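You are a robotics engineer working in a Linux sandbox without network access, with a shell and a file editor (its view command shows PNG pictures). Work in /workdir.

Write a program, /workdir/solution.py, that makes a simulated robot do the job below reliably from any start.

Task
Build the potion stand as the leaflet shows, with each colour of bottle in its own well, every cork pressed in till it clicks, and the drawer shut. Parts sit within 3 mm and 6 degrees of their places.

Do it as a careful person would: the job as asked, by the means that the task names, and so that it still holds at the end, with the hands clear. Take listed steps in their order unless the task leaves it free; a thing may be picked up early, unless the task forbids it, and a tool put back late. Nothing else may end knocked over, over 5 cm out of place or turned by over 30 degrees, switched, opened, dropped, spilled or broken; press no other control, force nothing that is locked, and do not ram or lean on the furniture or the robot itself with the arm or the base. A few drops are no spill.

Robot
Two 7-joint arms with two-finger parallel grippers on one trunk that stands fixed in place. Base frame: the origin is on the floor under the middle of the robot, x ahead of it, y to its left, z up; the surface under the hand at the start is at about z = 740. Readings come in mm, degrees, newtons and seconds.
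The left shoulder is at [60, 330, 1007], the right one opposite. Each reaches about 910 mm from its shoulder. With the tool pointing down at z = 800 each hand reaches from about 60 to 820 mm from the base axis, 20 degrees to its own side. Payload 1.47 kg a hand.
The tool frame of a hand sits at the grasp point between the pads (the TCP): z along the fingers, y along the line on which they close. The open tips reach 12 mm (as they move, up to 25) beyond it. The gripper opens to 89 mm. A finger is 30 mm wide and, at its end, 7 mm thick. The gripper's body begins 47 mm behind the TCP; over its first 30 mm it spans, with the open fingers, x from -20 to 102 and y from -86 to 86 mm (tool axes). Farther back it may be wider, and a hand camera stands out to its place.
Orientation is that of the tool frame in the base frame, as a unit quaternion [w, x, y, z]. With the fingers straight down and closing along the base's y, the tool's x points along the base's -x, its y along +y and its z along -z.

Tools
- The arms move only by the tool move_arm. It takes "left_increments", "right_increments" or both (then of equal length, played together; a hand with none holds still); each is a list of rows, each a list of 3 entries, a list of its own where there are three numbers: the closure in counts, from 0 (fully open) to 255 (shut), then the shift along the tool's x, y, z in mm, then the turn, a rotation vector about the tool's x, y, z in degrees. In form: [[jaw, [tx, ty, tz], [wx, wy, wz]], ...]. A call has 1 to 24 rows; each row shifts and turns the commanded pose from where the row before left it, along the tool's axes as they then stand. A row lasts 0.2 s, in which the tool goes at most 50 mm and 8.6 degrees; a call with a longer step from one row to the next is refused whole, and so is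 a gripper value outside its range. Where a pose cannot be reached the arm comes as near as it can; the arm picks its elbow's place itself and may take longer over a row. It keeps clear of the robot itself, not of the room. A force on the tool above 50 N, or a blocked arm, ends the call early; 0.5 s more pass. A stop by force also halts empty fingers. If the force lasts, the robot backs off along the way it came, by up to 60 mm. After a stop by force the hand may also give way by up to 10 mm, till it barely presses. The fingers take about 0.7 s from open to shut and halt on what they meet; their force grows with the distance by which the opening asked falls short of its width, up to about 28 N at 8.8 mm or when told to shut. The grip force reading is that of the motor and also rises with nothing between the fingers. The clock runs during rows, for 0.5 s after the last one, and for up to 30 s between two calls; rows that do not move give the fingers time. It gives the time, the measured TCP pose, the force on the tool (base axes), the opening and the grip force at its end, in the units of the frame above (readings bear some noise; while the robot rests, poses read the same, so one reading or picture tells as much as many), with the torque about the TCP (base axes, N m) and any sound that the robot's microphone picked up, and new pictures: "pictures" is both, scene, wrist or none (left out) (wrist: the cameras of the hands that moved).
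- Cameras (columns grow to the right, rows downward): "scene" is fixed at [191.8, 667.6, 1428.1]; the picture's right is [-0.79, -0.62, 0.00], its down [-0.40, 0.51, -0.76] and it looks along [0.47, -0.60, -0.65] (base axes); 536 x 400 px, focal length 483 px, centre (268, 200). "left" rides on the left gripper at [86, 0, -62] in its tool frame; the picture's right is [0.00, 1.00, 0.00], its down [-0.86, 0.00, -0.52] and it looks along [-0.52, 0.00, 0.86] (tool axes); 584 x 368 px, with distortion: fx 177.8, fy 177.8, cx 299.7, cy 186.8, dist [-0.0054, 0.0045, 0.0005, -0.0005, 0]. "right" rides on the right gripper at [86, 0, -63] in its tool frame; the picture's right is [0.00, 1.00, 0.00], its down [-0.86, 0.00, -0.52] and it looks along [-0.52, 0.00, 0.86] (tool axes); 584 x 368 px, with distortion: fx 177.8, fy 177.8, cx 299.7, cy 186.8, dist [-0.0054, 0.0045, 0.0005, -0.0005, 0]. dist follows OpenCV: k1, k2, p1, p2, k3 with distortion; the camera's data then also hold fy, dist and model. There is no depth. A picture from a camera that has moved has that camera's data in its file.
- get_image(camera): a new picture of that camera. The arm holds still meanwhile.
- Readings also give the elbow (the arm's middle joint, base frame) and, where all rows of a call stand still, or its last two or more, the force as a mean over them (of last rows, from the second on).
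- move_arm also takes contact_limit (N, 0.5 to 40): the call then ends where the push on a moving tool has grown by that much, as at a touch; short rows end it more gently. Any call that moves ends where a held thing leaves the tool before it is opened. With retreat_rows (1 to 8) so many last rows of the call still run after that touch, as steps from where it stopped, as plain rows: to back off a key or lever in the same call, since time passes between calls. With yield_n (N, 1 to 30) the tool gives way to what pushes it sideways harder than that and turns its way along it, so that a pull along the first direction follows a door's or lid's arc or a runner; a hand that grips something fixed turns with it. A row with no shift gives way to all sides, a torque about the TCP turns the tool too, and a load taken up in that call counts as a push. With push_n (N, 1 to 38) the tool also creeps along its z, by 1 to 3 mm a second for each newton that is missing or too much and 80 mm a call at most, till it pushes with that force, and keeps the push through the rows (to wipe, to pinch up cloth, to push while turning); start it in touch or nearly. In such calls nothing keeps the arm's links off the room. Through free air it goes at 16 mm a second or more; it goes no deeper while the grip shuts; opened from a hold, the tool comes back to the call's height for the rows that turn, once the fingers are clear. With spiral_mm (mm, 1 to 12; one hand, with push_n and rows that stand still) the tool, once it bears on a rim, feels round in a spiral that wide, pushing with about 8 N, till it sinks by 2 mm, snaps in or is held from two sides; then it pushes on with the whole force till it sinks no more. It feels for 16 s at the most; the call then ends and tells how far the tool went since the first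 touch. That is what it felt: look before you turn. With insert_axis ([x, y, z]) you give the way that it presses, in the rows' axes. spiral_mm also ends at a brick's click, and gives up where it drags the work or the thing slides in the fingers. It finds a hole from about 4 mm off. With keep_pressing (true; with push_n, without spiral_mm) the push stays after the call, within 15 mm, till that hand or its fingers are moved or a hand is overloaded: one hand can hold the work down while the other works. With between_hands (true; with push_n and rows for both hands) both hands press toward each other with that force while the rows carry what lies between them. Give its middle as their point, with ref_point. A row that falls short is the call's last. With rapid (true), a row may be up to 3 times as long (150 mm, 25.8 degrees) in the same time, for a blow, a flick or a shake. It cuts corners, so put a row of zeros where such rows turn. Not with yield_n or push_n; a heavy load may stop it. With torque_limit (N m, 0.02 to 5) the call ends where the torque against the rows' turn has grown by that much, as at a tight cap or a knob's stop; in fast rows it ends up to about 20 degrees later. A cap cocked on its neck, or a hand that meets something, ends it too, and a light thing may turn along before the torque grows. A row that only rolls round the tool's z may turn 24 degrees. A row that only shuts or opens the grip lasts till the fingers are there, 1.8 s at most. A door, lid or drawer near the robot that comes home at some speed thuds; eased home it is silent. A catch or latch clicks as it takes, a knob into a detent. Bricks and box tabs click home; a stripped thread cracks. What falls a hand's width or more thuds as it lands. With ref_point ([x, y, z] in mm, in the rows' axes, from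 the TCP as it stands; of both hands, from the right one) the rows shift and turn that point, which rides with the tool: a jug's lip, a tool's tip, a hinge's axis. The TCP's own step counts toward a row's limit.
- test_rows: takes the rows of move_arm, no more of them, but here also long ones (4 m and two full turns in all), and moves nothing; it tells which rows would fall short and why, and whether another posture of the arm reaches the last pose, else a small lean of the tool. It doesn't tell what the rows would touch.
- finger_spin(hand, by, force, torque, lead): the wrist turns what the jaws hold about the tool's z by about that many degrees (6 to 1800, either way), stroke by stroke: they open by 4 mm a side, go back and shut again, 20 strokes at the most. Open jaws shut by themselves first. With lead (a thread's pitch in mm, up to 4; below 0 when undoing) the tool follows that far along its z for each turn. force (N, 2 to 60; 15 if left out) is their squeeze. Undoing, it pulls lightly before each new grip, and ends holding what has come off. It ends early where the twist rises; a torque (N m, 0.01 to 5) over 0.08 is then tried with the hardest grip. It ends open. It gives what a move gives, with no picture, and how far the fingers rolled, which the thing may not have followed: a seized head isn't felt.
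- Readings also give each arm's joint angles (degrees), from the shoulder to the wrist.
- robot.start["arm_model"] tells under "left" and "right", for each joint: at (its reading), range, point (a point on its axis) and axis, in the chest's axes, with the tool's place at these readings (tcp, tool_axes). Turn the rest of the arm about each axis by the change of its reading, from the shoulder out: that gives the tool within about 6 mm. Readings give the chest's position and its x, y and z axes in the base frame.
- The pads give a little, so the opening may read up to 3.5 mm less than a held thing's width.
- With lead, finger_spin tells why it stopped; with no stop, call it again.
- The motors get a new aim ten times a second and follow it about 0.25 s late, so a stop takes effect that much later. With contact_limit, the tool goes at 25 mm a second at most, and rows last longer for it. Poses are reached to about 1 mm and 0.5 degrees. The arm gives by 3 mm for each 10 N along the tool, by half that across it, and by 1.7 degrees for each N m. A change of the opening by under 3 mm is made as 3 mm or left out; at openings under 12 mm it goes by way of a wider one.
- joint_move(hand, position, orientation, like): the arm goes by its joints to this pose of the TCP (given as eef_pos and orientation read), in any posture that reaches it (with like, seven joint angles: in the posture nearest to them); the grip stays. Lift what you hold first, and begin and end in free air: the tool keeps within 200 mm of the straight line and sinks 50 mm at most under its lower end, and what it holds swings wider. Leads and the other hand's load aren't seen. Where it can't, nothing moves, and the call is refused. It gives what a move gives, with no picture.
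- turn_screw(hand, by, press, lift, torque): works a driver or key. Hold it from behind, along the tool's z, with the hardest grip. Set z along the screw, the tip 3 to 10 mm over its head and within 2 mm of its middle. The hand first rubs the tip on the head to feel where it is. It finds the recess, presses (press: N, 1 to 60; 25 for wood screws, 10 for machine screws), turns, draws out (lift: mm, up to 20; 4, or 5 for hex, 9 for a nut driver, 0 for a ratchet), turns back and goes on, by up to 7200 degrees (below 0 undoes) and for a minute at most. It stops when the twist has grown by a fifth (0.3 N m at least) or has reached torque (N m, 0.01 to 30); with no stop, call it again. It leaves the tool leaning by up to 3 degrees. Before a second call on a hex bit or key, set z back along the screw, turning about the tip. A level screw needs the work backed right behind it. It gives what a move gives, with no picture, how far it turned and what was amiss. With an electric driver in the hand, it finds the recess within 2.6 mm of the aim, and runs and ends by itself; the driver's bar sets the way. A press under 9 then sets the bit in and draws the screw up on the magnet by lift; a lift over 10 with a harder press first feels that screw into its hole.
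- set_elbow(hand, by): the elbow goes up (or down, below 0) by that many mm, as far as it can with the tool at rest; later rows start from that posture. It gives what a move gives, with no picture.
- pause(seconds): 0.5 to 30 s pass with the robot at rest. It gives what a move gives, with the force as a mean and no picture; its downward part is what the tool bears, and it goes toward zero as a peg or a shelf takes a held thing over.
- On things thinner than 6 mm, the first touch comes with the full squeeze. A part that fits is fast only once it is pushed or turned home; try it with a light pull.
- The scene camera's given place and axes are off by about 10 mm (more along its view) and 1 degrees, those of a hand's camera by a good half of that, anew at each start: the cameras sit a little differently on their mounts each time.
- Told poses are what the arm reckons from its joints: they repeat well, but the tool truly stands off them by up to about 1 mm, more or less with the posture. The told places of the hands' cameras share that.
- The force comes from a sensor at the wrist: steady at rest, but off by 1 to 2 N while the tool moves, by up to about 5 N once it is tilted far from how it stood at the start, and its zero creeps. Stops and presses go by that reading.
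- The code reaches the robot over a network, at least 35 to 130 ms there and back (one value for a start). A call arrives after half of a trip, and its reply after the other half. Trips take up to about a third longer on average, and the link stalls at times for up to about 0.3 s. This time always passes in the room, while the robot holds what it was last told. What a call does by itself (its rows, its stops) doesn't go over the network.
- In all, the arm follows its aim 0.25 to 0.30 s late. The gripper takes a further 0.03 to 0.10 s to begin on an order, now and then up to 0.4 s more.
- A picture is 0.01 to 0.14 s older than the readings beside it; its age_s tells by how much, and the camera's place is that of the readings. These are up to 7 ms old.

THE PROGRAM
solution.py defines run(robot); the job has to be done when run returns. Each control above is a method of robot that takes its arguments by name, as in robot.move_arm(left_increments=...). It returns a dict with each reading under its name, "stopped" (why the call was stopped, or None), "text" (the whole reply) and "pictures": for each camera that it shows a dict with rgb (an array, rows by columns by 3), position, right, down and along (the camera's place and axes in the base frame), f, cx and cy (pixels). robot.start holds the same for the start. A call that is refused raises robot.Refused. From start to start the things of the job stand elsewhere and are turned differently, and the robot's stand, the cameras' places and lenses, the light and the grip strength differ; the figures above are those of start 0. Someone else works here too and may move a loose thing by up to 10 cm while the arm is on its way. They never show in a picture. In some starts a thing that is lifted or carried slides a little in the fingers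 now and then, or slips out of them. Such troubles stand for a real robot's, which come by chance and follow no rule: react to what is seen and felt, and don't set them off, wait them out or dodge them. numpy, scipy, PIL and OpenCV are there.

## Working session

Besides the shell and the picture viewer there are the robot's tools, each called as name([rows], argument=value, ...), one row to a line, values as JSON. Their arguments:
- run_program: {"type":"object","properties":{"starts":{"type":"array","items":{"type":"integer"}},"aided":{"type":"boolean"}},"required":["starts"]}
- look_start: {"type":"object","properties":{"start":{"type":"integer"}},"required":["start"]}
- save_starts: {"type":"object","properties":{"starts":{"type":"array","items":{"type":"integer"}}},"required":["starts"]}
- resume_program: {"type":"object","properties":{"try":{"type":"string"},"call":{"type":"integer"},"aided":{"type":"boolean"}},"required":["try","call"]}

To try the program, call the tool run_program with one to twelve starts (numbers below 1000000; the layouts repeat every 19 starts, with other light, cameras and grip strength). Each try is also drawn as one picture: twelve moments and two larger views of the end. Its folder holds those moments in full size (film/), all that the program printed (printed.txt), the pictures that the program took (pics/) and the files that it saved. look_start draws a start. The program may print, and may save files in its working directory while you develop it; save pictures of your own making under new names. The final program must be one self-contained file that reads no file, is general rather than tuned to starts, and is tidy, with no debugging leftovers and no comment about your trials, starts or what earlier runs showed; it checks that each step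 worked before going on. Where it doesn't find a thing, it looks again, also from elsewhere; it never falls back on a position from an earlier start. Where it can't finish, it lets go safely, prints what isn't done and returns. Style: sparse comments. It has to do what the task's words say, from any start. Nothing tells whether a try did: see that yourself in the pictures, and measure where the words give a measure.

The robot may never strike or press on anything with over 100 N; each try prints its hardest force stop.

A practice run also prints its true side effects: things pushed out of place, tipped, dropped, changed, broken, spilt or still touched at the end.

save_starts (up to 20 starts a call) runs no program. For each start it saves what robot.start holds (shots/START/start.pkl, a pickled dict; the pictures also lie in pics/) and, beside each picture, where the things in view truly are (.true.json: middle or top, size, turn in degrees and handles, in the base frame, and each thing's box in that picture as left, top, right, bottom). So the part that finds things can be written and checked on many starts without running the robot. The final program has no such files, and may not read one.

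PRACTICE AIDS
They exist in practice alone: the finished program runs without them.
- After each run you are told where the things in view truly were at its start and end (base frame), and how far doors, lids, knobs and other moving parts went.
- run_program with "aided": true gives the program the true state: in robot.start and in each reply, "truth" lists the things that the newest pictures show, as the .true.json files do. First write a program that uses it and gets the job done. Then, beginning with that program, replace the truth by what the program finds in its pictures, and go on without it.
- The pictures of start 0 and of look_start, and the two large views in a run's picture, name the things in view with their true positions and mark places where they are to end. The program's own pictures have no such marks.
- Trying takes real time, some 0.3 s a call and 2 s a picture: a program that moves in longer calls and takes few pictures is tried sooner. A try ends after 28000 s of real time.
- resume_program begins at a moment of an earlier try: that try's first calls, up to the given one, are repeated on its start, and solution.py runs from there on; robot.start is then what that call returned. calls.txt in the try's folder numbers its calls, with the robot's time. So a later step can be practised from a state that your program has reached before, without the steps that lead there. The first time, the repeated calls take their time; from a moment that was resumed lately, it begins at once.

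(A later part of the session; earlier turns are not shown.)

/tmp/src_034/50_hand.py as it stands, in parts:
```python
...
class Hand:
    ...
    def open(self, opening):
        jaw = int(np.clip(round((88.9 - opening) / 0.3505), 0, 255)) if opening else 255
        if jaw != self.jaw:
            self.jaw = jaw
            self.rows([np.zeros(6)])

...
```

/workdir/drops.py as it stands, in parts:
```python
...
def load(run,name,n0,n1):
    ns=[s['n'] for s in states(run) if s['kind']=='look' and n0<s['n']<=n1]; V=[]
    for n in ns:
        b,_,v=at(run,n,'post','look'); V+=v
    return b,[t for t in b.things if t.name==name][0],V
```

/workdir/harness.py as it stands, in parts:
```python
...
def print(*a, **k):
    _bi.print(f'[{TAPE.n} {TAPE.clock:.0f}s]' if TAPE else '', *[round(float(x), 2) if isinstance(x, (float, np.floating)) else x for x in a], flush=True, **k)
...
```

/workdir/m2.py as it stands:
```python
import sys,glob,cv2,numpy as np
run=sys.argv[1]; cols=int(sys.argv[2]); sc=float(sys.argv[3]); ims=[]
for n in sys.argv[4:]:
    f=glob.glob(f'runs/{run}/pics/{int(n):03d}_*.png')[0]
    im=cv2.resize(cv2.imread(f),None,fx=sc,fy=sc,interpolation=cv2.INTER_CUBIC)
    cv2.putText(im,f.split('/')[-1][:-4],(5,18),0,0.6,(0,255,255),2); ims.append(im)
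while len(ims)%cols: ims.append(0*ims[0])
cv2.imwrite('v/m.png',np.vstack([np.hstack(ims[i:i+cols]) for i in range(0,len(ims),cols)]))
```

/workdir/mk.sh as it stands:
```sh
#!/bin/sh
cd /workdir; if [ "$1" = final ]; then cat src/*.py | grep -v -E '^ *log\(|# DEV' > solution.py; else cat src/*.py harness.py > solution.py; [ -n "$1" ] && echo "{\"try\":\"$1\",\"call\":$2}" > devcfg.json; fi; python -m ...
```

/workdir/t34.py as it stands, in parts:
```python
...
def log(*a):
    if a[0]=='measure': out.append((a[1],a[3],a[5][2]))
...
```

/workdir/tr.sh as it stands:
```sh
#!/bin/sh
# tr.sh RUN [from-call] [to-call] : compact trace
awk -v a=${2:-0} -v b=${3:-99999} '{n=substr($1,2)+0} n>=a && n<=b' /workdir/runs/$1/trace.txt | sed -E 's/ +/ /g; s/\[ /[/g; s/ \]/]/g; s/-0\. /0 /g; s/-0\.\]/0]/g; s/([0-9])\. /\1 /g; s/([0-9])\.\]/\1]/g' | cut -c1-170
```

View /workdir/v/m.png

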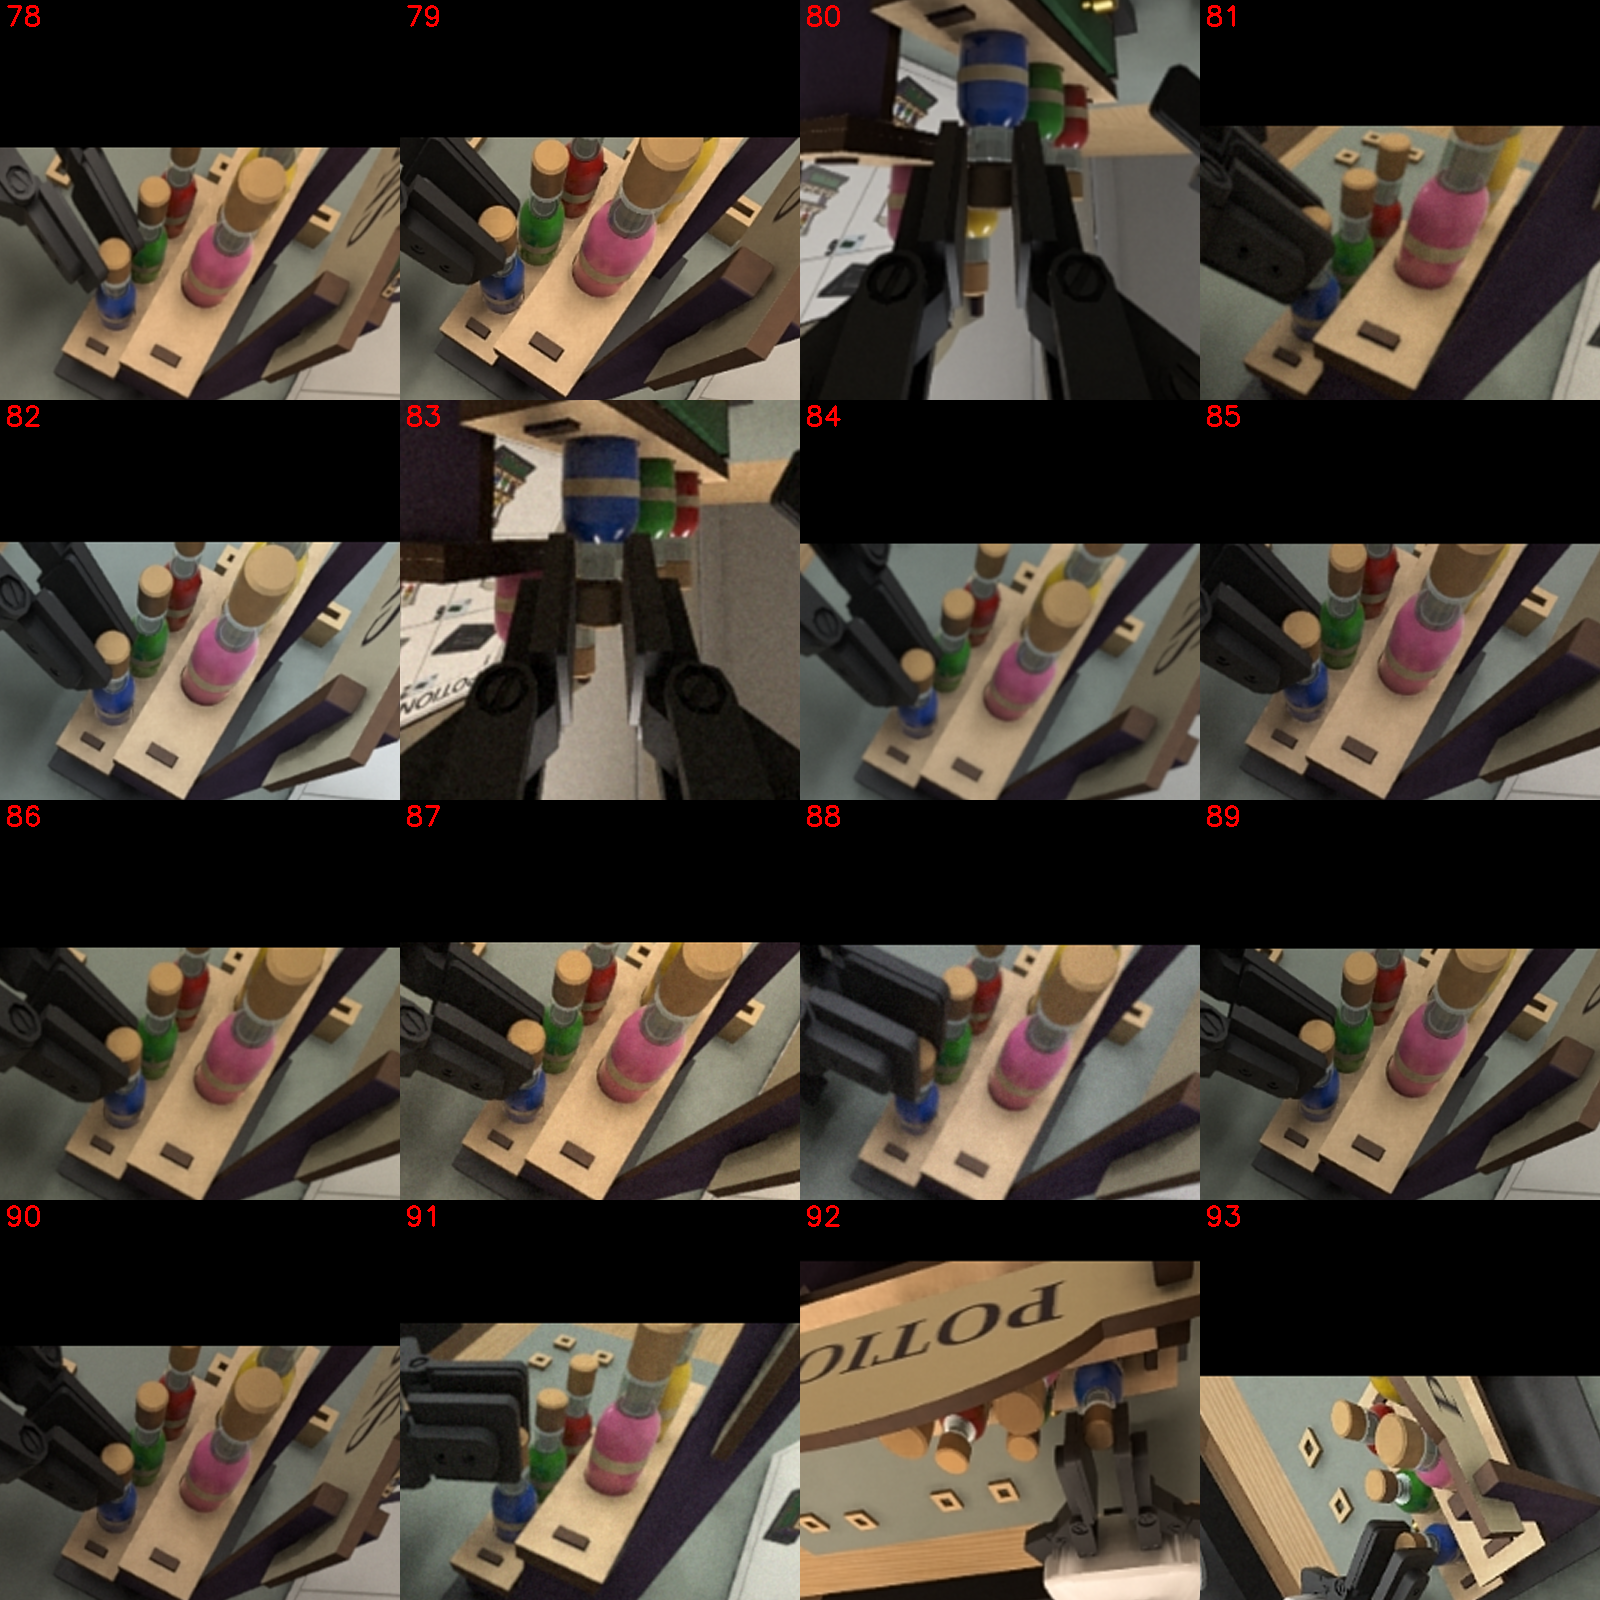

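```bash
cd /workdir; cat harness.py | head -70; python - <<'E'
import re
L=[l.split() for l in open('/workdir/runs/035_start88/calls.txt') if l[0].isdigit()]
print(''.join({'move_arm':'m','joint_move':'J','get_image':'.','pause':'p'}.get(l[3],'?')+('\n%s '%l[0] if int(l[0])%100==0 else '') for l in L))
E
ls runs/035_start88/pics | grep png | tr '\n' ' ' | sed 's/.png//g'
```

```text
# ================= development harness (not part of the final program)
import pickle as _pk, json as _js, os as _os, time as _tm, copy as _cp, traceback as _tb
np.set_printoptions(precision=2, suppress=True, linewidth=170, legacy="1.25")
def _pack(r):
    if not isinstance(r, dict) or not r.get('pictures'): return r
    return dict(r, pictures={k: dict(p, rgb=cv2.imencode('.png', p['rgb'])[1]) for k, p in r['pictures'].items()})
def _unpack(r):
    if not isinstance(r, dict) or not r.get('pictures'): return r
    return dict(r, pictures={k: dict(p, rgb=cv2.imdecode(p['rgb'], 1)) for k, p in r['pictures'].items()})
def _load(path):
    out = []
    with open(path + '/log.pkl', 'rb') as f:
        while True:
            try: out.append(_pk.load(f))
            except Exception: return out
class EndOfLog(BaseException): pass
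class _Refused(Exception): pass
class Tape:
    """Replays a log up to a call, then goes on with the live robot, recording."""
    def __init__(s, robot=None, path=None, upto=None):
        s.robot, s.n, s.clock = robot, 0, 0
        s.Refused = robot.Refused if robot else _Refused
        s.old = _load(path) if path else []
        if upto is not None: s.old = s.old[:upto + 1]
        s.start = _unpack(s.old[0]) if s.old else robot.start
        s.f = open('log.pkl', 'wb') if robot else None
        s.put(_pack(s.start))
    def put(s, x):
        if s.f: _pk.dump(x, s.f); s.f.flush()
    def __getattr__(s, name):
        def call(**kw):
            s.n += 1
            if s.n < len(s.old):
                nm, k0, r = s.old[s.n]
                if nm != name or k0.get('hand', k0.get('camera')) != kw.get('hand', kw.get('camera')): raise EndOfLog(f'call {s.n}: log has {nm}, program wants {name}')
                s.put((nm, k0, r)); r = _unpack(r)
            elif s.robot is None: raise EndOfLog(f'end of log at {s.n}')
            else:
                try: r = getattr(s.robot, name)(**kw)
                except s.Refused as e: r = str(e)
                s.put((name, kw, _pack(r)))
            if isinstance(r, str): raise s.Refused(r)
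            s.clock = r.get('clock', s.clock)
            return r
        return call
import builtins as _bi
TAPE = None
def print(*a, **k):
    _bi.print(f'[{TAPE.n} {TAPE.clock:.0f}s]' if TAPE else '', *[round(float(x), 2) if isinstance(x, (float, np.floating)) else x for x in a], flush=True, **k)
_LOG = None
def log(*a):
    global _LOG
    f = lambda x: round(float(x), 2) if isinstance(x, (float, np.floating)) else x.round(1) if isinstance(x, np.ndarray) else x
    if TAPE and TAPE.robot:
        _LOG = _LOG or open('trace.txt', 'w')
        _bi.print(f'[{TAPE.n} {TAPE.clock:.0f}s]', *map(f, a), file=_LOG, flush=True)
    else: _bi.print(*map(f, a))
def sound(hand):
    return [l for l in hand.text.splitlines() if not l.startswith(("left", "right", "chest", "clock", "stopped in row"))]
def tell(s):
    z = s.pose[:3, 2]
    return f"{s.hand.side[0]} tilt{np.degrees(np.arccos(min(1, -z[2]))):.0f} az{np.degrees(np.arctan2(z[1], z[0])):.0f} cam{s.pose[2, 0]:.1f} room{s.room:.1f} +{s.opening - s.grip.width:.0f}"
_run = run
def run(robot):
    global TAPE
    cfg = _js.load(open('/workdir/devcfg.json'))
    resumed = robot.start.get('clock', 0) > 0
    TAPE = Tape(robot, '/workdir/runs/' + cfg['try'] if resumed else None, cfg['call'] if resumed else None)
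m.m.m.m.m.m.JJJp.m.JJJJJJm.JJJpmJJJJJp.Jp.Jm.JJpJJJJp.m.JJJJJJp.mJJJJp.JJJJpJJJJp.JJJJp.Jp.JJpJJJJp.
100 mJJJJJp.mJJpJJm.mmmmmJmmJJp..mm..mmm..mm..mmJJJm.mmmmmJJpmJmmJJp..mm..mmm..mm..mJJJJJm.mmmmJJpmJJmJJ
200 Jp..mm..mmm..mm..mmJp.mmmmJJJpmJJJmJJp..mm..mmm..mm..mmJm.mmmmJJpmJJpJJp..mm..mmmm..mmmJJpJJJJJm.mmm
300 mmJmJJJp..mm..m..mmmm..mm..mmJJJJm.mmmmJJJpmJJmJJJp..mm..mmm..mmmmJJpmJJmmmmm..mmJJpJJJJJp.mmmmmJJJJ
400 JJmJJp..mm..mmm..mm..mJm.mmmmmJJJpmJJJJJJmmJJJp..mm..mmm..mm..mmJJJm.mmmmJJpmJJJJJmJJp..mm..mmm..mm.
500 .mm.mmmmmJJJm..mm..mmm..mm..mJJJpmJJJm.mmmmmJJJJJpmJJp..mm..mmm..mm..mJJpmJJm.mmmmmJJJmJJp..mm..mmm.
600 .mmmJJpmJJmmmmmmmmmmmmmmmmJJm.mmmmmJJJJJJmmJJp..mm..mmm..mmmmJJJpmJJmmmmmmmmmmmmmmmmJJJm.mmmmmJJpmJJ
700 JJJmJJJp..mm..mmm..mmmJJpmJJJmmmmmmmmmmmmmmmmmJJm.mmmmJJpmJJJmJJJp..mm..mmm..mmmmJJJJJJmmmmmmmmmmmmm
800 Jm.mmmmmJJJmJJp..mm..mmm..mmmmJmmmmmmmmmmmmmJJJJJpJJp
000_left 000_right 000_scene 002_left 004_left 006_left 009_right 011_right 013_right 019_left 022_left 032_left 047_left 050_left 054_left 065_right 068_right 078_right 086_right 100_left 107_left 111_left 122_right 131_right 141_left 154_left 155_right 158_left 159_right 164_left 165_right 168_left 169_right 177_right 194_left 195_right 199_left 200_right 204_left 205_right 208_left 209_right 218_right 236_left 237_right 240_left 241_right 245_left 246_right 250_left 251_right 256_right 274_left 275_right 279_left 280_right 284_left 285_right 288_left 289_right 294_right 311_left 312_right 315_left 316_right 321_left 322_right 336_right 349_left 350_right 353_left 354_right 356_left 357_right 362_left 363_right 366_left 368_right 376_right 394_left 395_right 398_left 399_right 404_left 405_right 422_left 423_right 435_right 452_left 453_right 456_left 457_right 461_left 462_right 466_left 467_right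 471_left 495_left 496_right 499_left 500_right 504_left 505_right 508_left 509_right 516_left 535_left 536_right 539_left 540_right 544_left 545_right 549_left 550_right 553_left 563_left 564_right 567_left 568_right 572_left 573_right 576_left 577_right 589_right 606_left 607_right 610_left 611_right 615_left 616_right 619_left 620_right 629_right 643_left 644_right 647_left 648_right 652_left 653_right 683_left 701_left 702_right 706_left 707_right 711_left 712_right 745_left 765_left 766_right 769_left 770_right 774_left 775_right 807_left 825_left 826_right 829_left 830_right 834_left 835_right 861_left 875_left 876_right 879_left 880_right 884_left 885_right 
```

```bash
cd /workdir; cmp solution.py /tmp/final_034.py && ./mk.sh && tail -12 solution.py; cat devcfg.json
```

```text
    return v
def _state(s): return [(t.name, None if t.pose is None else t.pose.copy(), t.lost, t.placed) for t in s.things]
def _snap(s, kind, name, pre, wob):
    if TAPE and TAPE.robot:
        with open('states.pkl', 'ab') as f:
            _pk.dump(dict(kind=kind, n=TAPE.n, thing=name, pre=pre, post=_state(s), wob=wob, white=[h.white for h in s.hands],
                          hands=[(h.pose, h.q, h.opening, h.mount.x, h.load and h.load.name, h.width) for h in s.hands]), f)
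def _measure(s, thing, *a, **k):
    pre = _state(s)
    try: return _om(s, thing, *a, **k)
    finally: _snap(s, 'measure', thing and thing.name, pre, [v.wobble.x for v in _views])
World.look, Builder.measure = _look, _measure
{"try":"013_start9","call":73}
```

resume_program(try="035_start88", call=0)

```text
refused: call: 1 to 853 in that try
```

save_starts(starts=[88])

```text
shots/88: start.pkl, pics/000_scene.true.json, pics/000_right.true.json, pics/000_left.true.json
```

```bash
cd /workdir; python - <<'E'
import pickle,sys,os
s=pickle.load(open('shots/88/start.pkl','rb')); s.pop('truth',None)
import cv2
s=dict(s,pictures={k:dict(p,rgb=cv2.imencode('.png',p['rgb'])[1]) for k,p in s['pictures'].items()})
os.makedirs('runs/x88',exist_ok=True); pickle.dump(s,open('runs/x88/log.pkl','wb'))
open('devcfg.json','w').write('{"try":"x88","call":0}')
E
```

```text
(no output)
```

resume_program(try="035_start88", call=1)

```text
start 88: the program ran to its end; ended at 1220 s after 865 calls; force stops 0; side effects: none; picture: runs/037_start88/film.png
truly, at the start (base frame, mm): potion stand base middle [625.0, -13.0, 757.0], turned -88.0 degrees; stepped side middle [651.0, 123.0, 830.0], turned 2.0 degrees; stepped side middle [660.0, -147.0, 830.0], turned 2.0 degrees; three-well shelf middle [489.0, -278.0, 760.0], turned -88.0 degrees; two-well shelf middle [564.0, -275.0, 760.0], turned -88.0 degrees; potions sign middle [714.0, -265.0, 766.0], turned -88.0 degrees; herb drawer middle [639.0, -268.0, 762.0], turned -88.0 degrees; potion bottle middle [545.0, 151.0, 769.0], turned 117.0 degrees; potion bottle middle [767.0, 254.0, 769.0], turned 0.0 degrees; potion bottle middle [485.0, 184.0, 769.0], turned -69.0 degrees; potion bottle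 middle [380.0, 316.0, 752.0], turned 87.0 degrees; potion bottle middle [495.0, 329.0, 769.0], turned -176.0 degrees; cork middle [428.0, 133.0, 753.0], turned -74.0 degrees; cork middle [503.0, 264.0, 753.0], turned -11.0 degrees; cork middle [545.0, 312.0, 754.0], turned -83.0 degrees; cork middle [464.0, 258.0, 753.0], turned -35.0 degrees
truly, at the end (base frame, mm): potion stand base middle [627.0, -13.0, 757.0], turned -88.0 degrees; stepped side middle [626.0, 49.0, 836.0], turned 2.0 degrees; stepped side middle [629.0, -75.0, 836.0], turned 2.0 degrees; three-well shelf middle [600.0, -14.0, 799.0], turned -88.0 degrees; two-well shelf middle [642.0, -12.0, 839.0], turned -88.0 degrees; potions sign middle [670.0, -11.0, 917.0], turned -88.0 degrees; herb drawer middle [593.0, -14.0, 776.0], turned -88.0 degrees; potion bottle middle [599.0, 22.0, 821.0], turned 32.0 degrees; potion bottle middle [600.0, -14.0, 821.0], turned 2.0 degrees; potion bottle middle [601.0, -49.0, 821.0], turned -66.0 degrees; potion bottle middle [642.0, 8.0, 861.0], turned -6.0 degrees; potion bottle middle [643.0, -32.0, 861.0], turned -77.0 degrees; cork middle [600.0, -14.0, 847.0], turned -164.0 degrees; cork middle [642.0, 8.0, 887.0], turned 161.0 degrees; cork middle [599.0, 22.0, 847.0], turned -145.0 degrees; cork middle [643.0, -32.0, 887.0], turned 138.0 degrees
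[776 1081s] the cork of the blue bottle has shifted too far in the fingers
[865 1220s] The potion stand is built.
[865 1220s] real time 1550.02 cpu 166.5
```

```bash
cd /workdir; cat > solution.py <<'E'
def run(robot):
    for camera in ("scene", "left", "right"):
        r = robot.get_image(camera=camera)
        t = r.get("truth")
        print(camera, len(t or []), [x for x in (t or []) if "cork" in str(x)])
E
for s in 034_start83 035_start87 035_start88 035_start89; do tail -1 runs/$s/calls.txt; done
```

```text
970 1389.8 s pause
830 1145.5 s pause
853 1186.8 s pause
957 1299.6 s pause
```

resume_program(try="035_start88", call=853, aided=true)

```text
start 88: the program ran to its end; ended at 1178 s after 3 calls; force stops 0; side effects: none; picture: runs/038_start88/film.png
truly, at the start (base frame, mm): potion stand base middle [625.0, -13.0, 757.0], turned -88.0 degrees; stepped side middle [651.0, 123.0, 830.0], turned 2.0 degrees; stepped side middle [660.0, -147.0, 830.0], turned 2.0 degrees; three-well shelf middle [489.0, -278.0, 760.0], turned -88.0 degrees; two-well shelf middle [564.0, -275.0, 760.0], turned -88.0 degrees; potions sign middle [714.0, -265.0, 766.0], turned -88.0 degrees; herb drawer middle [639.0, -268.0, 762.0], turned -88.0 degrees; potion bottle middle [545.0, 151.0, 769.0], turned 117.0 degrees; potion bottle middle [767.0, 254.0, 769.0], turned 0.0 degrees; potion bottle middle [485.0, 184.0, 769.0], turned -69.0 degrees; potion bottle middle [380.0, 316.0, 752.0], turned 87.0 degrees; potion bottle middle [495.0, 329.0, 769.0], turned -176.0 degrees; cork middle [428.0, 133.0, 753.0], turned -74.0 degrees; cork middle [503.0, 264.0, 753.0], turned -11.0 degrees; cork middle [545.0, 312.0, 754.0], turned -83.0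 degrees; cork middle [464.0, 258.0, 753.0], turned -35.0 degrees
truly, at the end (base frame, mm): potion stand base middle [627.0, -12.0, 757.0], turned -88.0 degrees; stepped side middle [625.0, 50.0, 836.0], turned 2.0 degrees; stepped side middle [630.0, -74.0, 836.0], turned 2.0 degrees; three-well shelf middle [600.0, -13.0, 799.0], turned -88.0 degrees; two-well shelf middle [641.0, -12.0, 839.0], turned -88.0 degrees; potions sign middle [670.0, -11.0, 917.0], turned -88.0 degrees; herb drawer middle [593.0, -14.0, 776.0], turned -88.0 degrees; potion bottle middle [599.0, 23.0, 821.0], turned 33.0 degrees; potion bottle middle [600.0, -13.0, 821.0], turned 6.0 degrees; potion bottle middle [602.0, -49.0, 821.0], turned -50.0 degrees; potion bottle middle [641.0, 8.0, 861.0], turned -9.0 degrees; potion bottle middle [642.0, -32.0, 861.0], turned -97.0 degrees; cork middle [642.0, -32.0, 887.0], turned -164.0 degrees; cork middle [551.0, -35.0, 754.0], turned 104.0 degrees; cork middle [599.0, 23.0, 847.0], turned -144.0 degrees; cork middle [641.0, 8.0, 887.0], turned 138.0 degrees
scene 16 [{'name': 'cork', 'centre': [642.0, -32.0, 887.0], 'size': [15.0, 15.0, 21.0], 'yaw': -164.0, 'tilt': 0, 'foot_top_z': [876.0, 897.0]}, {'name': 'cork', 'centre': [551.0, -35.0, 754.0], 'size': [15.0, 15.0, 21.0], 'yaw': 104.0, 'tilt': 90, 'foot_top_z': [743.0, 764.0]}, {'name': 'cork', 'centre': [599.0, 23.0, 847.0], 'size': [15.0, 15.0, 21.0], 'yaw': -144.0, 'tilt': 0, 'foot_top_z': [836.0, 857.0]}, {'name': 'cork', 'centre': [641.0, 8.0, 887.0], 'size': [15.0, 15.0, 21.0], 'yaw': 138.0, 'tilt': 0, 'foot_top_z': [876.0, 897.0]}]
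left 16 [{'name': 'cork', 'centre': [642.0, -32.0, 887.0], 'size': [15.0, 15.0, 21.0], 'yaw': -164.0, 'tilt': 0, 'foot_top_z': [876.0, 897.0]}, {'name': 'cork', 'centre': [551.0, -35.0, 754.0], 'size': [15.0, 15.0, 21.0], 'yaw': 104.0, 'tilt': 90, 'foot_top_z': [743.0, 764.0]}, {'name': 'cork', 'centre': [599.0, 23.0, 847.0], 'size': [15.0, 15.0, 21.0], 'yaw': -144.0, 'tilt': 0, 'foot_top_z': [836.0, 857.0]}, {'name': 'cork', 'centre': [641.0, 8.0, 887.0], 'size': [15.0, 15.0, 21.0], 'yaw': 138.0, 'tilt': 0, 'foot_top_z': [876.0, 897.0]}]
right 16 [{'name': 'cork', 'centre': [642.0, -32.0, 887.0], 'size': [15.0, 15.0, 21.0], 'yaw': -164.0, 'tilt': 0, 'foot_top_z': [876.0, 897.0]}, {'name': 'cork', 'centre': [551.0, -35.0, 754.0], 'size': [15.0, 15.0, 21.0], 'yaw': 104.0, 'tilt': 90, 'foot_top_z': [743.0, 764.0]}, {'name': 'cork', 'centre': [599.0, 23.0, 847.0], 'size': [15.0, 15.0, 21.0], 'yaw': -144.0, 'tilt': 0, 'foot_top_z': [836.0, 857.0]}, {'name': 'cork', 'centre': [641.0, 8.0, 887.0], 'size': [15.0, 15.0, 21.0], 'yaw': 138.0, 'tilt': 0, 'foot_top_z': [876.0, 897.0]}]
```

```bash
cd /workdir; ./mk.sh; wc -l solution.py
```

```text
2386 solution.py
```

run_program(starts=[94,95,96,97,98,99,100,101])

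```text
start 94: the program ran to its end; ended at 1132 s after 811 calls; force stops 0; side effects: none; picture: runs/039_start94/film.png
truly, at the start (base frame, mm): potion stand base middle [509.0, -87.0, 757.0], turned -88.0 degrees; stepped side middle [534.0, 49.0, 830.0], turned 2.0 degrees; stepped side middle [545.0, -221.0, 830.0], turned 2.0 degrees; three-well shelf middle [375.0, -352.0, 760.0], turned -88.0 degrees; two-well shelf middle [449.0, -349.0, 760.0], turned -88.0 degrees; potions sign middle [599.0, -339.0, 766.0], turned -88.0 degrees; herb drawer middle [529.0, -402.0, 762.0], turned -87.0 degrees; potion bottle middle [519.0, 233.0, 769.0], turned 72.0 degrees; potion bottle middle [338.0, 115.0, 769.0], turned 161.0 degrees; potion bottle middle [324.0, 244.0, 769.0], turned -64.0 degrees; potion bottle middle [410.0, 66.0, 769.0], turned -168.0 degrees; potion bottle middle [458.0, 187.0, 769.0], turned -126.0 degrees; cork middle [382.0, 162.0, 753.0], turned 84.0 degrees; cork middle [547.0, 110.0, 753.0], turned 110.0 degrees; cork middle [315.0, 174.0, 753.0], turned 1.0 degrees; cork middle [509.0, 194.0, 753.0], turned 46.0 degrees
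truly, at the end (base frame, mm): potion stand base middle [512.0, -86.0, 757.0], turned -88.0 degrees; stepped side middle [510.0, -24.0, 836.0], turned 2.0 degrees; stepped side middle [514.0, -148.0, 836.0], turned 2.0 degrees; three-well shelf middle [485.0, -87.0, 799.0], turned -88.0 degrees; two-well shelf middle [527.0, -86.0, 839.0], turned -88.0 degrees; potions sign middle [555.0, -85.0, 917.0], turned -88.0 degrees; herb drawer middle [478.0, -87.0, 776.0], turned -88.0 degrees; potion bottle middle [484.0, -50.0, 821.0], turned -28.0 degrees; potion bottle middle [485.0, -87.0, 821.0], turned 143.0 degrees; potion bottle middle [487.0, -123.0, 821.0], turned -122.0 degrees; potion bottle middle [526.0, -65.0, 861.0], turned -159.0 degrees; potion bottle middle [528.0, -105.0, 861.0], turned -162.0 degrees; cork middle [528.0, -105.0, 887.0], turned -163.0 degrees; cork middle [487.0, -123.0, 847.0], turned 173.0 degrees; cork middle [484.0, -50.0, 847.0], turned 131.0 degrees; cork middle [526.0, -65.0, 887.0], turned 126.0 degrees
[811 1132s] The potion stand is built.
[811 1132s] real time 1373.67 cpu 143.58

start 95: the program ran to its end; ended at 1208 s after 889 calls; force stops 0; side effects: none; picture: runs/039_start95/film.png
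truly, at the start (base frame, mm): potion stand base middle [675.0, 23.0, 757.0], turned -87.0 degrees; stepped side middle [698.0, 159.0, 830.0], turned 3.0 degrees; stepped side middle [711.0, -110.0, 830.0], turned 3.0 degrees; three-well shelf middle [542.0, -244.0, 760.0], turned -87.0 degrees; two-well shelf middle [617.0, -240.0, 760.0], turned -87.0 degrees; potions sign middle [767.0, -228.0, 766.0], turned -87.0 degrees; herb drawer middle [520.0, -57.0, 762.0], turned 59.0 degrees; potion bottle middle [580.0, 221.0, 769.0], turned 6.0 degrees; potion bottle middle [767.0, 275.0, 769.0], turned -134.0 degrees; potion bottle middle [639.0, 241.0, 769.0], turned -83.0 degrees; potion bottle middle [428.0, 313.0, 751.0], turned 98.0 degrees; potion bottle middle [500.0, 190.0, 769.0], turned 74.0 degrees; cork middle [738.0, 208.0, 753.0], turned 105.0 degrees; cork middle [611.0, 398.0, 747.0], turned 108.0 degrees; cork middle [700.0, 394.0, 748.0], turned 38.0 degrees; cork middle [467.0, 356.0, 753.0], turned -101.0 degrees
truly, at the end (base frame, mm): potion stand base middle [677.0, 23.0, 757.0], turned -87.0 degrees; stepped side middle [674.0, 85.0, 836.0], turned 3.0 degrees; stepped side middle [680.0, -39.0, 836.0], turned 3.0 degrees; three-well shelf middle [649.0, 21.0, 799.0], turned -87.0 degrees; two-well shelf middle [691.0, 24.0, 839.0], turned -87.0 degrees; potions sign middle [719.0, 25.0, 917.0], turned -87.0 degrees; herb drawer middle [643.0, 21.0, 776.0], turned -87.0 degrees; potion bottle middle [648.0, 57.0, 821.0], turned 48.0 degrees; potion bottle middle [650.0, 21.0, 821.0], turned -132.0 degrees; potion bottle middle [652.0, -14.0, 821.0], turned 22.0 degrees; potion bottle middle [691.0, 43.0, 861.0], turned -148.0 degrees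; potion bottle middle [693.0, 4.0, 861.0], turned 57.0 degrees; cork middle [652.0, -14.0, 847.0], turned 168.0 degrees; cork middle [648.0, 57.0, 847.0], turned -12.0 degrees; cork middle [650.0, 21.0, 847.0], turned -161.0 degrees; cork middle [691.0, 43.0, 887.0], turned 156.0 degrees
[404 564s] the pink bottle isn't where it was
[889 1208s] The potion stand is built.
[889 1208s] real time 1516.14 cpu 170.74

start 96: the program ran to its end; ended at 1641 s after 1109 calls; force stops 0; side effects: none; picture: runs/039_start96/film.png
truly, at the start (base frame, mm): potion stand base middle [578.0, -104.0, 757.0], turned -88.0 degrees; stepped side middle [603.0, 32.0, 830.0], turned 2.0 degrees; stepped side middle [612.0, -238.0, 830.0], turned 2.0 degrees; three-well shelf middle [442.0, -369.0, 760.0], turned -88.0 degrees; two-well shelf middle [517.0, -366.0, 760.0], turned -88.0 degrees; potions sign middle [667.0, -356.0, 766.0], turned -88.0 degrees; herb drawer middle [592.0, -358.0, 762.0], turned -88.0 degrees; potion bottle middle [643.0, 208.0, 769.0], turned 179.0 degrees; potion bottle middle [538.0, 78.0, 769.0], turned -100.0 degrees; potion bottle middle [375.0, 215.0, 769.0], turned 54.0 degrees; potion bottle middle [550.0, 239.0, 769.0], turned 75.0 degrees; potion bottle middle [389.0, 54.0, 769.0], turned -112.0 degrees; cork middle [448.0, 163.0, 753.0], turned 129.0 degrees; cork middle [479.0, 3.0, 753.0], turned -4.0 degrees; cork middle [354.0, 263.0, 747.0], turned -66.0 degrees; cork middle [501.0, 136.0, 753.0], turned 77.0 degrees
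truly, at the end (base frame, mm): potion stand base middle [581.0, -103.0, 757.0], turned -88.0 degrees; stepped side middle [579.0, -41.0, 836.0], turned 2.0 degrees; stepped side middle [584.0, -165.0, 836.0], turned 2.0 degrees; three-well shelf middle [554.0, -104.0, 799.0], turned -88.0 degrees; two-well shelf middle [596.0, -102.0, 839.0], turned -88.0 degrees; potions sign middle [624.0, -101.0, 917.0], turned -88.0 degrees; herb drawer middle [547.0, -104.0, 776.0], turned -88.0 degrees; potion bottle middle [553.0, -67.0, 821.0], turned -160.0 degrees; potion bottle middle [554.0, -104.0, 821.0], turned -15.0 degrees; potion bottle middle [556.0, -139.0, 821.0], turned -2.0 degrees; potion bottle middle [595.0, -82.0, 861.0], turned 15.0 degrees; potion bottle middle [597.0, -122.0, 861.0], turned 134.0 degrees; cork middle [553.0, -67.0, 847.0], turned 164.0 degrees; cork middle [597.0, -122.0, 887.0], turned 173.0 degrees; cork middle [556.0, -139.0, 847.0], turned -178.0 degrees; cork middle [595.0, -82.0, 887.0], turned 148.0 degrees
[426 631s] the green bottle isn't where it was
[528 778s] the blue bottle isn't where it was
[720 1055s] the cork of the green bottle lies otherwise than was thought
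[741 1086s] the cork of the green bottle has shifted too far in the fingers
[1109 1641s] The potion stand is built.
[1109 1641s] real time 1810.02 cpu 199.85

start 97: the program ran to its end; ended at 1292 s after 909 calls; force stops 0; side effects: none; picture: runs/039_start97/film.png
truly, at the start (base frame, mm): potion stand base middle [480.0, -121.0, 757.0], turned -89.0 degrees; stepped side middle [506.0, 15.0, 830.0], turned 1.0 degrees; stepped side middle [513.0, -255.0, 830.0], turned 1.0 degrees; three-well shelf middle [341.0, -384.0, 760.0], turned -89.0 degrees; two-well shelf middle [416.0, -382.0, 760.0], turned -89.0 degrees; potions sign middle [566.0, -374.0, 766.0], turned -89.0 degrees; herb drawer middle [491.0, -375.0, 762.0], turned -89.0 degrees; potion bottle middle [397.0, 12.0, 769.0], turned 151.0 degrees; potion bottle middle [283.0, 161.0, 769.0], turned -64.0 degrees; potion bottle middle [247.0, 22.0, 751.0], turned -91.0 degrees; potion bottle middle [312.0, 267.0, 763.0], turned 169.0 degrees; potion bottle middle [284.0, 220.0, 769.0], turned -146.0 degrees; cork middle [413.0, 223.0, 753.0], turned -11.0 degrees; cork middle [501.0, 169.0, 753.0], turned 61.0 degrees; cork middle [366.0, 117.0, 753.0], turned -151.0 degrees; cork middle [589.0, 141.0, 753.0], turned 46.0 degrees
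truly, at the end (base frame, mm): potion stand base middle [482.0, -120.0, 757.0], turned -89.0 degrees; stepped side middle [481.0, -58.0, 836.0], turned 1.0 degrees; stepped side middle [484.0, -182.0, 836.0], turned 1.0 degrees; three-well shelf middle [455.0, -120.0, 799.0], turned -89.0 degrees; two-well shelf middle [497.0, -119.0, 839.0], turned -89.0 degrees; potions sign middle [525.0, -119.0, 917.0], turned -89.0 degrees; herb drawer middle [448.0, -120.0, 776.0], turned -89.0 degrees; potion bottle middle [454.0, -84.0, 821.0], turned 149.0 degrees; potion bottle middle [455.0, -120.0, 821.0], turned -109.0 degrees; potion bottle middle [456.0, -156.0, 821.0], turned 69.0 degrees; potion bottle middle [497.0, -99.0, 861.0], turned 111.0 degrees; potion bottle middle [498.0, -139.0, 861.0], turned 177.0 degrees; cork middle [456.0, -156.0, 847.0], turned 146.0 degrees; cork middle [497.0, -99.0, 887.0], turned 169.0 degrees; cork middle [498.0, -139.0, 887.0], turned 176.0 degrees; cork middle [455.0, -120.0, 847.0], turned 167.0 degrees
[396 557s] the pink bottle isn't where it was
[909 1292s] The potion stand is built.
[909 1292s] real time 1516.08 cpu 169.42

start 98: the program ran to its end; ended at 1681 s after 1151 calls; force stops 0; side effects: none; picture: runs/039_start98/film.png
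truly, at the start (base frame, mm): potion stand base middle [508.0, 25.0, 757.0], turned -94.0 degrees; stepped side middle [548.0, 157.0, 830.0], turned -4.0 degrees; stepped side middle [527.0, -112.0, 830.0], turned -4.0 degrees; three-well shelf middle [343.0, -223.0, 760.0], turned -94.0 degrees; two-well shelf middle [418.0, -229.0, 760.0], turned -94.0 degrees; potions sign middle [567.0, -235.0, 766.0], turned -94.0 degrees; herb drawer middle [493.0, -229.0, 762.0], turned -94.0 degrees; potion bottle middle [469.0, 424.0, 751.0], turned -7.0 degrees; potion bottle middle [454.0, 281.0, 769.0], turned 134.0 degrees; potion bottle middle [597.0, 217.0, 769.0], turned -163.0 degrees; potion bottle middle [388.0, 378.0, 769.0], turned 135.0 degrees; potion bottle middle [477.0, 216.0, 769.0], turned -43.0 degrees; cork middle [424.0, 191.0, 753.0], turned -2.0 degrees; cork middle [338.0, 297.0, 753.0], turned 16.0 degrees; cork middle [378.0, 317.0, 753.0], turned 90.0 degrees; cork middle [595.0, 355.0, 753.0], turned -42.0 degrees
truly, at the end (base frame, mm): potion stand base middle [510.0, 25.0, 757.0], turned -94.0 degrees; stepped side middle [515.0, 87.0, 836.0], turned -4.0 degrees; stepped side middle [505.0, -37.0, 836.0], turned -5.0 degrees; three-well shelf middle [482.0, 27.0, 799.0], turned -94.0 degrees; two-well shelf middle [524.0, 24.0, 839.0], turned -94.0 degrees; potions sign middle [552.0, 21.0, 917.0], turned -94.0 degrees; herb drawer middle [476.0, 27.0, 776.0], turned -94.0 degrees; potion bottle middle [486.0, 63.0, 821.0], turned -157.0 degrees; potion bottle middle [483.0, 27.0, 821.0], turned 18.0 degrees; potion bottle middle [480.0, -9.0, 821.0], turned -46.0 degrees; potion bottle middle [526.0, 44.0, 861.0], turned -48.0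 degrees; potion bottle middle [523.0, 4.0, 861.0], turned -167.0 degrees; cork middle [486.0, 63.0, 847.0], turned 142.0 degrees; cork middle [526.0, 44.0, 887.0], turned 158.0 degrees; cork middle [480.0, -9.0, 847.0], turned -12.0 degrees; cork middle [523.0, 4.0, 887.0], turned -177.0 degrees
[472 666s] no clear way for the right hand
[530 746s] no clear way for the right hand
[595 853s] no clear way for the right hand
[1078 1562s] the cork of the blue bottle isn't where it was
[1151 1681s] The potion stand is built.
[1151 1681s] real time 2073.63 cpu 249.62

start 99: the program ran to its end; ended at 1303 s after 927 calls; force stops 0; side effects: none; picture: runs/039_start99/film.png
truly, at the start (base frame, mm): potion stand base middle [632.0, 23.0, 757.0], turned -90.0 degrees; stepped side middle [662.0, 158.0, 830.0], turned 0.0 degrees; stepped side middle [663.0, -112.0, 830.0], turned 0.0 degrees; three-well shelf middle [488.0, -237.0, 760.0], turned -90.0 degrees; two-well shelf middle [563.0, -237.0, 760.0], turned -90.0 degrees; potions sign middle [713.0, -232.0, 766.0], turned -90.0 degrees; herb drawer middle [638.0, -232.0, 762.0], turned -90.0 degrees; potion bottle middle [438.0, 344.0, 769.0], turned -179.0 degrees; potion bottle middle [720.0, 216.0, 769.0], turned -12.0 degrees; potion bottle middle [570.0, 416.0, 751.0], turned 176.0 degrees; potion bottle middle [449.0, 186.0, 769.0], turned -175.0 degrees; potion bottle middle [557.0, 145.0, 769.0], turned 36.0 degrees; cork middle [505.0, 357.0, 753.0], turned -61.0 degrees; cork middle [438.0, 147.0, 753.0], turned -66.0 degrees; cork middle [700.0, 404.0, 747.0], turned 59.0 degrees; cork middle [492.0, 237.0, 753.0], turned -17.0 degrees
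truly, at the end (base frame, mm): potion stand base middle [636.0, 22.0, 757.0], turned -90.0 degrees; stepped side middle [636.0, 84.0, 836.0], turned 0.0 degrees; stepped side middle [636.0, -40.0, 836.0], turned 0.0 degrees; three-well shelf middle [608.0, 22.0, 799.0], turned -90.0 degrees; two-well shelf middle [650.0, 22.0, 839.0], turned -90.0 degrees; herb drawer middle [601.0, 22.0, 776.0], turned -90.0 degrees; potion bottle middle [609.0, 57.0, 821.0], turned -119.0 degrees; potion bottle middle [608.0, 21.0, 821.0], turned 4.0 degrees; potion bottle middle [608.0, -14.0, 821.0], turned 106.0 degrees; potion bottle middle [651.0, 42.0, 861.0], turned 84.0 degrees; potion bottle middle [651.0, 2.0, 861.0], turned 37.0 degrees; cork middle [608.0, 21.0, 847.0], turned -146.0 degrees; cork middle [651.0, 2.0, 887.0], turned -156.0 degrees; cork middle [608.0, -14.0, 847.0], turned 110.0 degrees; cork middle [651.0, 42.0, 887.0], turned 168.0 degrees; cork middle [609.0, 57.0, 847.0], turned 106.0 degrees
[927 1303s] The potion stand is built.
[927 1303s] real time 1608.63 cpu 177.56

start 100: the program ran to its end; ended at 1293 s after 880 calls; force stops 0; side effects: none; picture: runs/039_start100/film.png
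truly, at the start (base frame, mm): potion stand base middle [529.0, 72.0, 757.0], turned -91.0 degrees; stepped side middle [561.0, 207.0, 830.0], turned -1.0 degrees; stepped side middle [556.0, -63.0, 830.0], turned -1.0 degrees; three-well shelf middle [378.0, -185.0, 760.0], turned -91.0 degrees; two-well shelf middle [453.0, -186.0, 760.0], turned -91.0 degrees; potions sign middle [603.0, -184.0, 766.0], turned -91.0 degrees; herb drawer middle [520.0, -143.0, 762.0], turned -95.0 degrees; potion bottle middle [453.0, 195.0, 769.0], turned -25.0 degrees; potion bottle middle [414.0, 283.0, 769.0], turned -132.0 degrees; potion bottle middle [542.0, 335.0, 769.0], turned 174.0 degrees; potion bottle middle [567.0, 390.0, 769.0], turned -99.0 degrees; potion bottle middle [376.0, 428.0, 769.0], turned -162.0 degrees; cork middle [338.0, 257.0, 753.0], turned 35.0 degrees; cork middle [497.0, 249.0, 753.0], turned -14.0 degrees; cork middle [638.0, 391.0, 754.0], turned -85.0 degrees; cork middle [578.0, 442.0, 750.0], turned 69.0 degrees
truly, at the end (base frame, mm): potion stand base middle [530.0, 72.0, 757.0], turned -91.0 degrees; stepped side middle [532.0, 134.0, 836.0], turned -1.0 degrees; stepped side middle [529.0, 10.0, 836.0], turned -1.0 degrees; three-well shelf middle [503.0, 72.0, 799.0], turned -91.0 degrees; two-well shelf middle [544.0, 71.0, 839.0], turned -91.0 degrees; potions sign middle [573.0, 71.0, 917.0], turned -91.0 degrees; herb drawer middle [496.0, 73.0, 776.0], turned -91.0 degrees; potion bottle middle [504.0, 108.0, 821.0], turned -108.0 degrees; potion bottle middle [504.0, 72.0, 821.0], turned 67.0 degrees; potion bottle middle [503.0, 36.0, 821.0], turned 134.0 degrees; potion bottle middle [544.0, 91.0, 861.0], turned -42.0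 degrees; potion bottle middle [544.0, 51.0, 861.0], turned -4.0 degrees; cork middle [504.0, 108.0, 847.0], turned -166.0 degrees; cork middle [544.0, 51.0, 887.0], turned -150.0 degrees; cork middle [504.0, 72.0, 847.0], turned -130.0 degrees; cork middle [503.0, 36.0, 847.0], turned -165.0 degrees
[880 1293s] The potion stand is built.
[880 1293s] real time 1561.78 cpu 166.98

start 101: the program ran to its end; ended at 1313 s after 936 calls; force stops 0; side effects: none; picture: runs/039_start101/film.png
truly, at the start (base frame, mm): potion stand base middle [611.0, -65.0, 757.0], turned -91.0 degrees; stepped side middle [643.0, 70.0, 830.0], turned -1.0 degrees; stepped side middle [639.0, -200.0, 830.0], turned -1.0 degrees; three-well shelf middle [462.0, -323.0, 760.0], turned -91.0 degrees; two-well shelf middle [537.0, -324.0, 760.0], turned -91.0 degrees; potions sign middle [687.0, -321.0, 766.0], turned -91.0 degrees; herb drawer middle [433.0, -61.0, 762.0], turned 127.0 degrees; potion bottle middle [563.0, 325.0, 752.0], turned 1.0 degrees; potion bottle middle [691.0, 108.0, 769.0], turned 143.0 degrees; potion bottle middle [745.0, 179.0, 769.0], turned 17.0 degrees; potion bottle middle [546.0, 186.0, 769.0], turned 16.0 degrees; potion bottle middle [675.0, 284.0, 769.0], turned 76.0 degrees; cork middle [541.0, 58.0, 753.0], turned -156.0 degrees; cork middle [432.0, 50.0, 753.0], turned 15.0 degrees; cork middle [398.0, 295.0, 747.0], turned -160.0 degrees; cork middle [608.0, 274.0, 753.0], turned -37.0 degrees
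truly, at the end (base frame, mm): potion stand base middle [613.0, -64.0, 757.0], turned -91.0 degrees; stepped side middle [614.0, -2.0, 836.0], turned -1.0 degrees; stepped side middle [612.0, -126.0, 836.0], turned -1.0 degrees; three-well shelf middle [586.0, -63.0, 799.0], turned -91.0 degrees; two-well shelf middle [628.0, -64.0, 839.0], turned -91.0 degrees; potions sign middle [656.0, -65.0, 917.0], turned -91.0 degrees; herb drawer middle [579.0, -63.0, 776.0], turned -91.0 degrees; potion bottle middle [587.0, -27.0, 821.0], turned -53.0 degrees; potion bottle middle [586.0, -63.0, 821.0], turned 158.0 degrees; potion bottle middle [586.0, -99.0, 821.0], turned 61.0 degrees; potion bottle middle [628.0, -44.0, 861.0], turned 94.0 degrees; potion bottle middle [628.0, -84.0, 861.0], turned 31.0 degrees; cork middle [586.0, -99.0, 847.0], turned 165.0 degrees; cork middle [628.0, -84.0, 887.0], turned 175.0 degrees; cork middle [587.0, -27.0, 847.0], turned 44.0 degrees; cork middle [628.0, -44.0, 887.0], turned -169.0 degrees
[277 399s] the sign slipped out of the right hand
[469 686s] the pink bottle isn't where it was
[936 1313s] The potion stand is built.
[936 1313s] real time 1559.53 cpu 185.95
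```

```bash
cd /workdir; ./tr.sh 039_start98 440 680 | grep -v "part\|aside\|measure\|peck\|short\|closed" | cut -c1-170 | head -70; python m2.py 039_start99 2 1 $(ls runs/039_start99/pics | grep png | sed 's/_.*//' | sort -n | tail -2)
```

```text
[472 666s] roam right True 4
[472 666s] watch 3.97 [9.7 12.2 0 118.5 43.8 55.8 -113.8]
[472 666s] roam right True None
[472 666s] TROUBLE no clear way for the right hand False
[472 666s] insert l tilt25 az-2 cam0.4 room1.7 +9
[472 666s] roam left False False
[472 666s] roam right True 4
[479 682s] roam left True 2
[482 686s] roam right True 3
[482 686s] watch 4.46 [71.4 22.7 0 141.4 -102.9 67.7 163.7]
[482 686s] roam right True 3
[530 746s] roam right True None
[530 746s] roam right True None
[530 746s] roam right True 6
[530 746s] roam right True 7
[530 746s] roam right True None
[530 746s] roam right True None
[530 746s] watch 2.39 [6.3 27.2 0 117.3 68.1 62 -138.9]
[530 746s] roam right True None
[530 746s] TROUBLE no clear way for the right hand False
[530 746s] insert l tilt36 az21 cam0.6 room1.7 +9
[530 746s] roam left False False
[530 746s] roam right True 6
[539 778s] roam left True 4
[544 784s] watch 1.97 None
[587 839s] roam right True 4
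[587 839s] watch 4.69 [63.6 5.6 0 144 -91.9 47.2 142]
[587 839s] roam right True 5
[595 853s] roam right True None
[595 853s] roam right True None
[595 853s] roam right True None
[595 853s] roam right True None
[595 853s] roam right True 5
[595 853s] watch 6.56 [-8.6 0.9 0 147.4 -83 -43.5 -50.6]
[595 853s] roam right True None
[595 853s] TROUBLE no clear way for the right hand False
[595 853s] insert l tilt22 az-15 cam0.4 room2.2 +4
[595 853s] roam left False False
[595 853s] roam right True 7
[603 880s] roam left True 3
[607 885s] watch 3.51 [-0.1 11.5 0 144.1 -66.8 -41.6 -62.4]
[648 940s] watch 3.71 [1.4 24.2 0 117.1 63.3 66 -137]
[677 977s] sits pink bottle [-0.6 0.4 -0.3 0.6 0.4 0]
[677 977s] pick green bottle l tilt20 az131 cam-0.3 room8.0 +16
```

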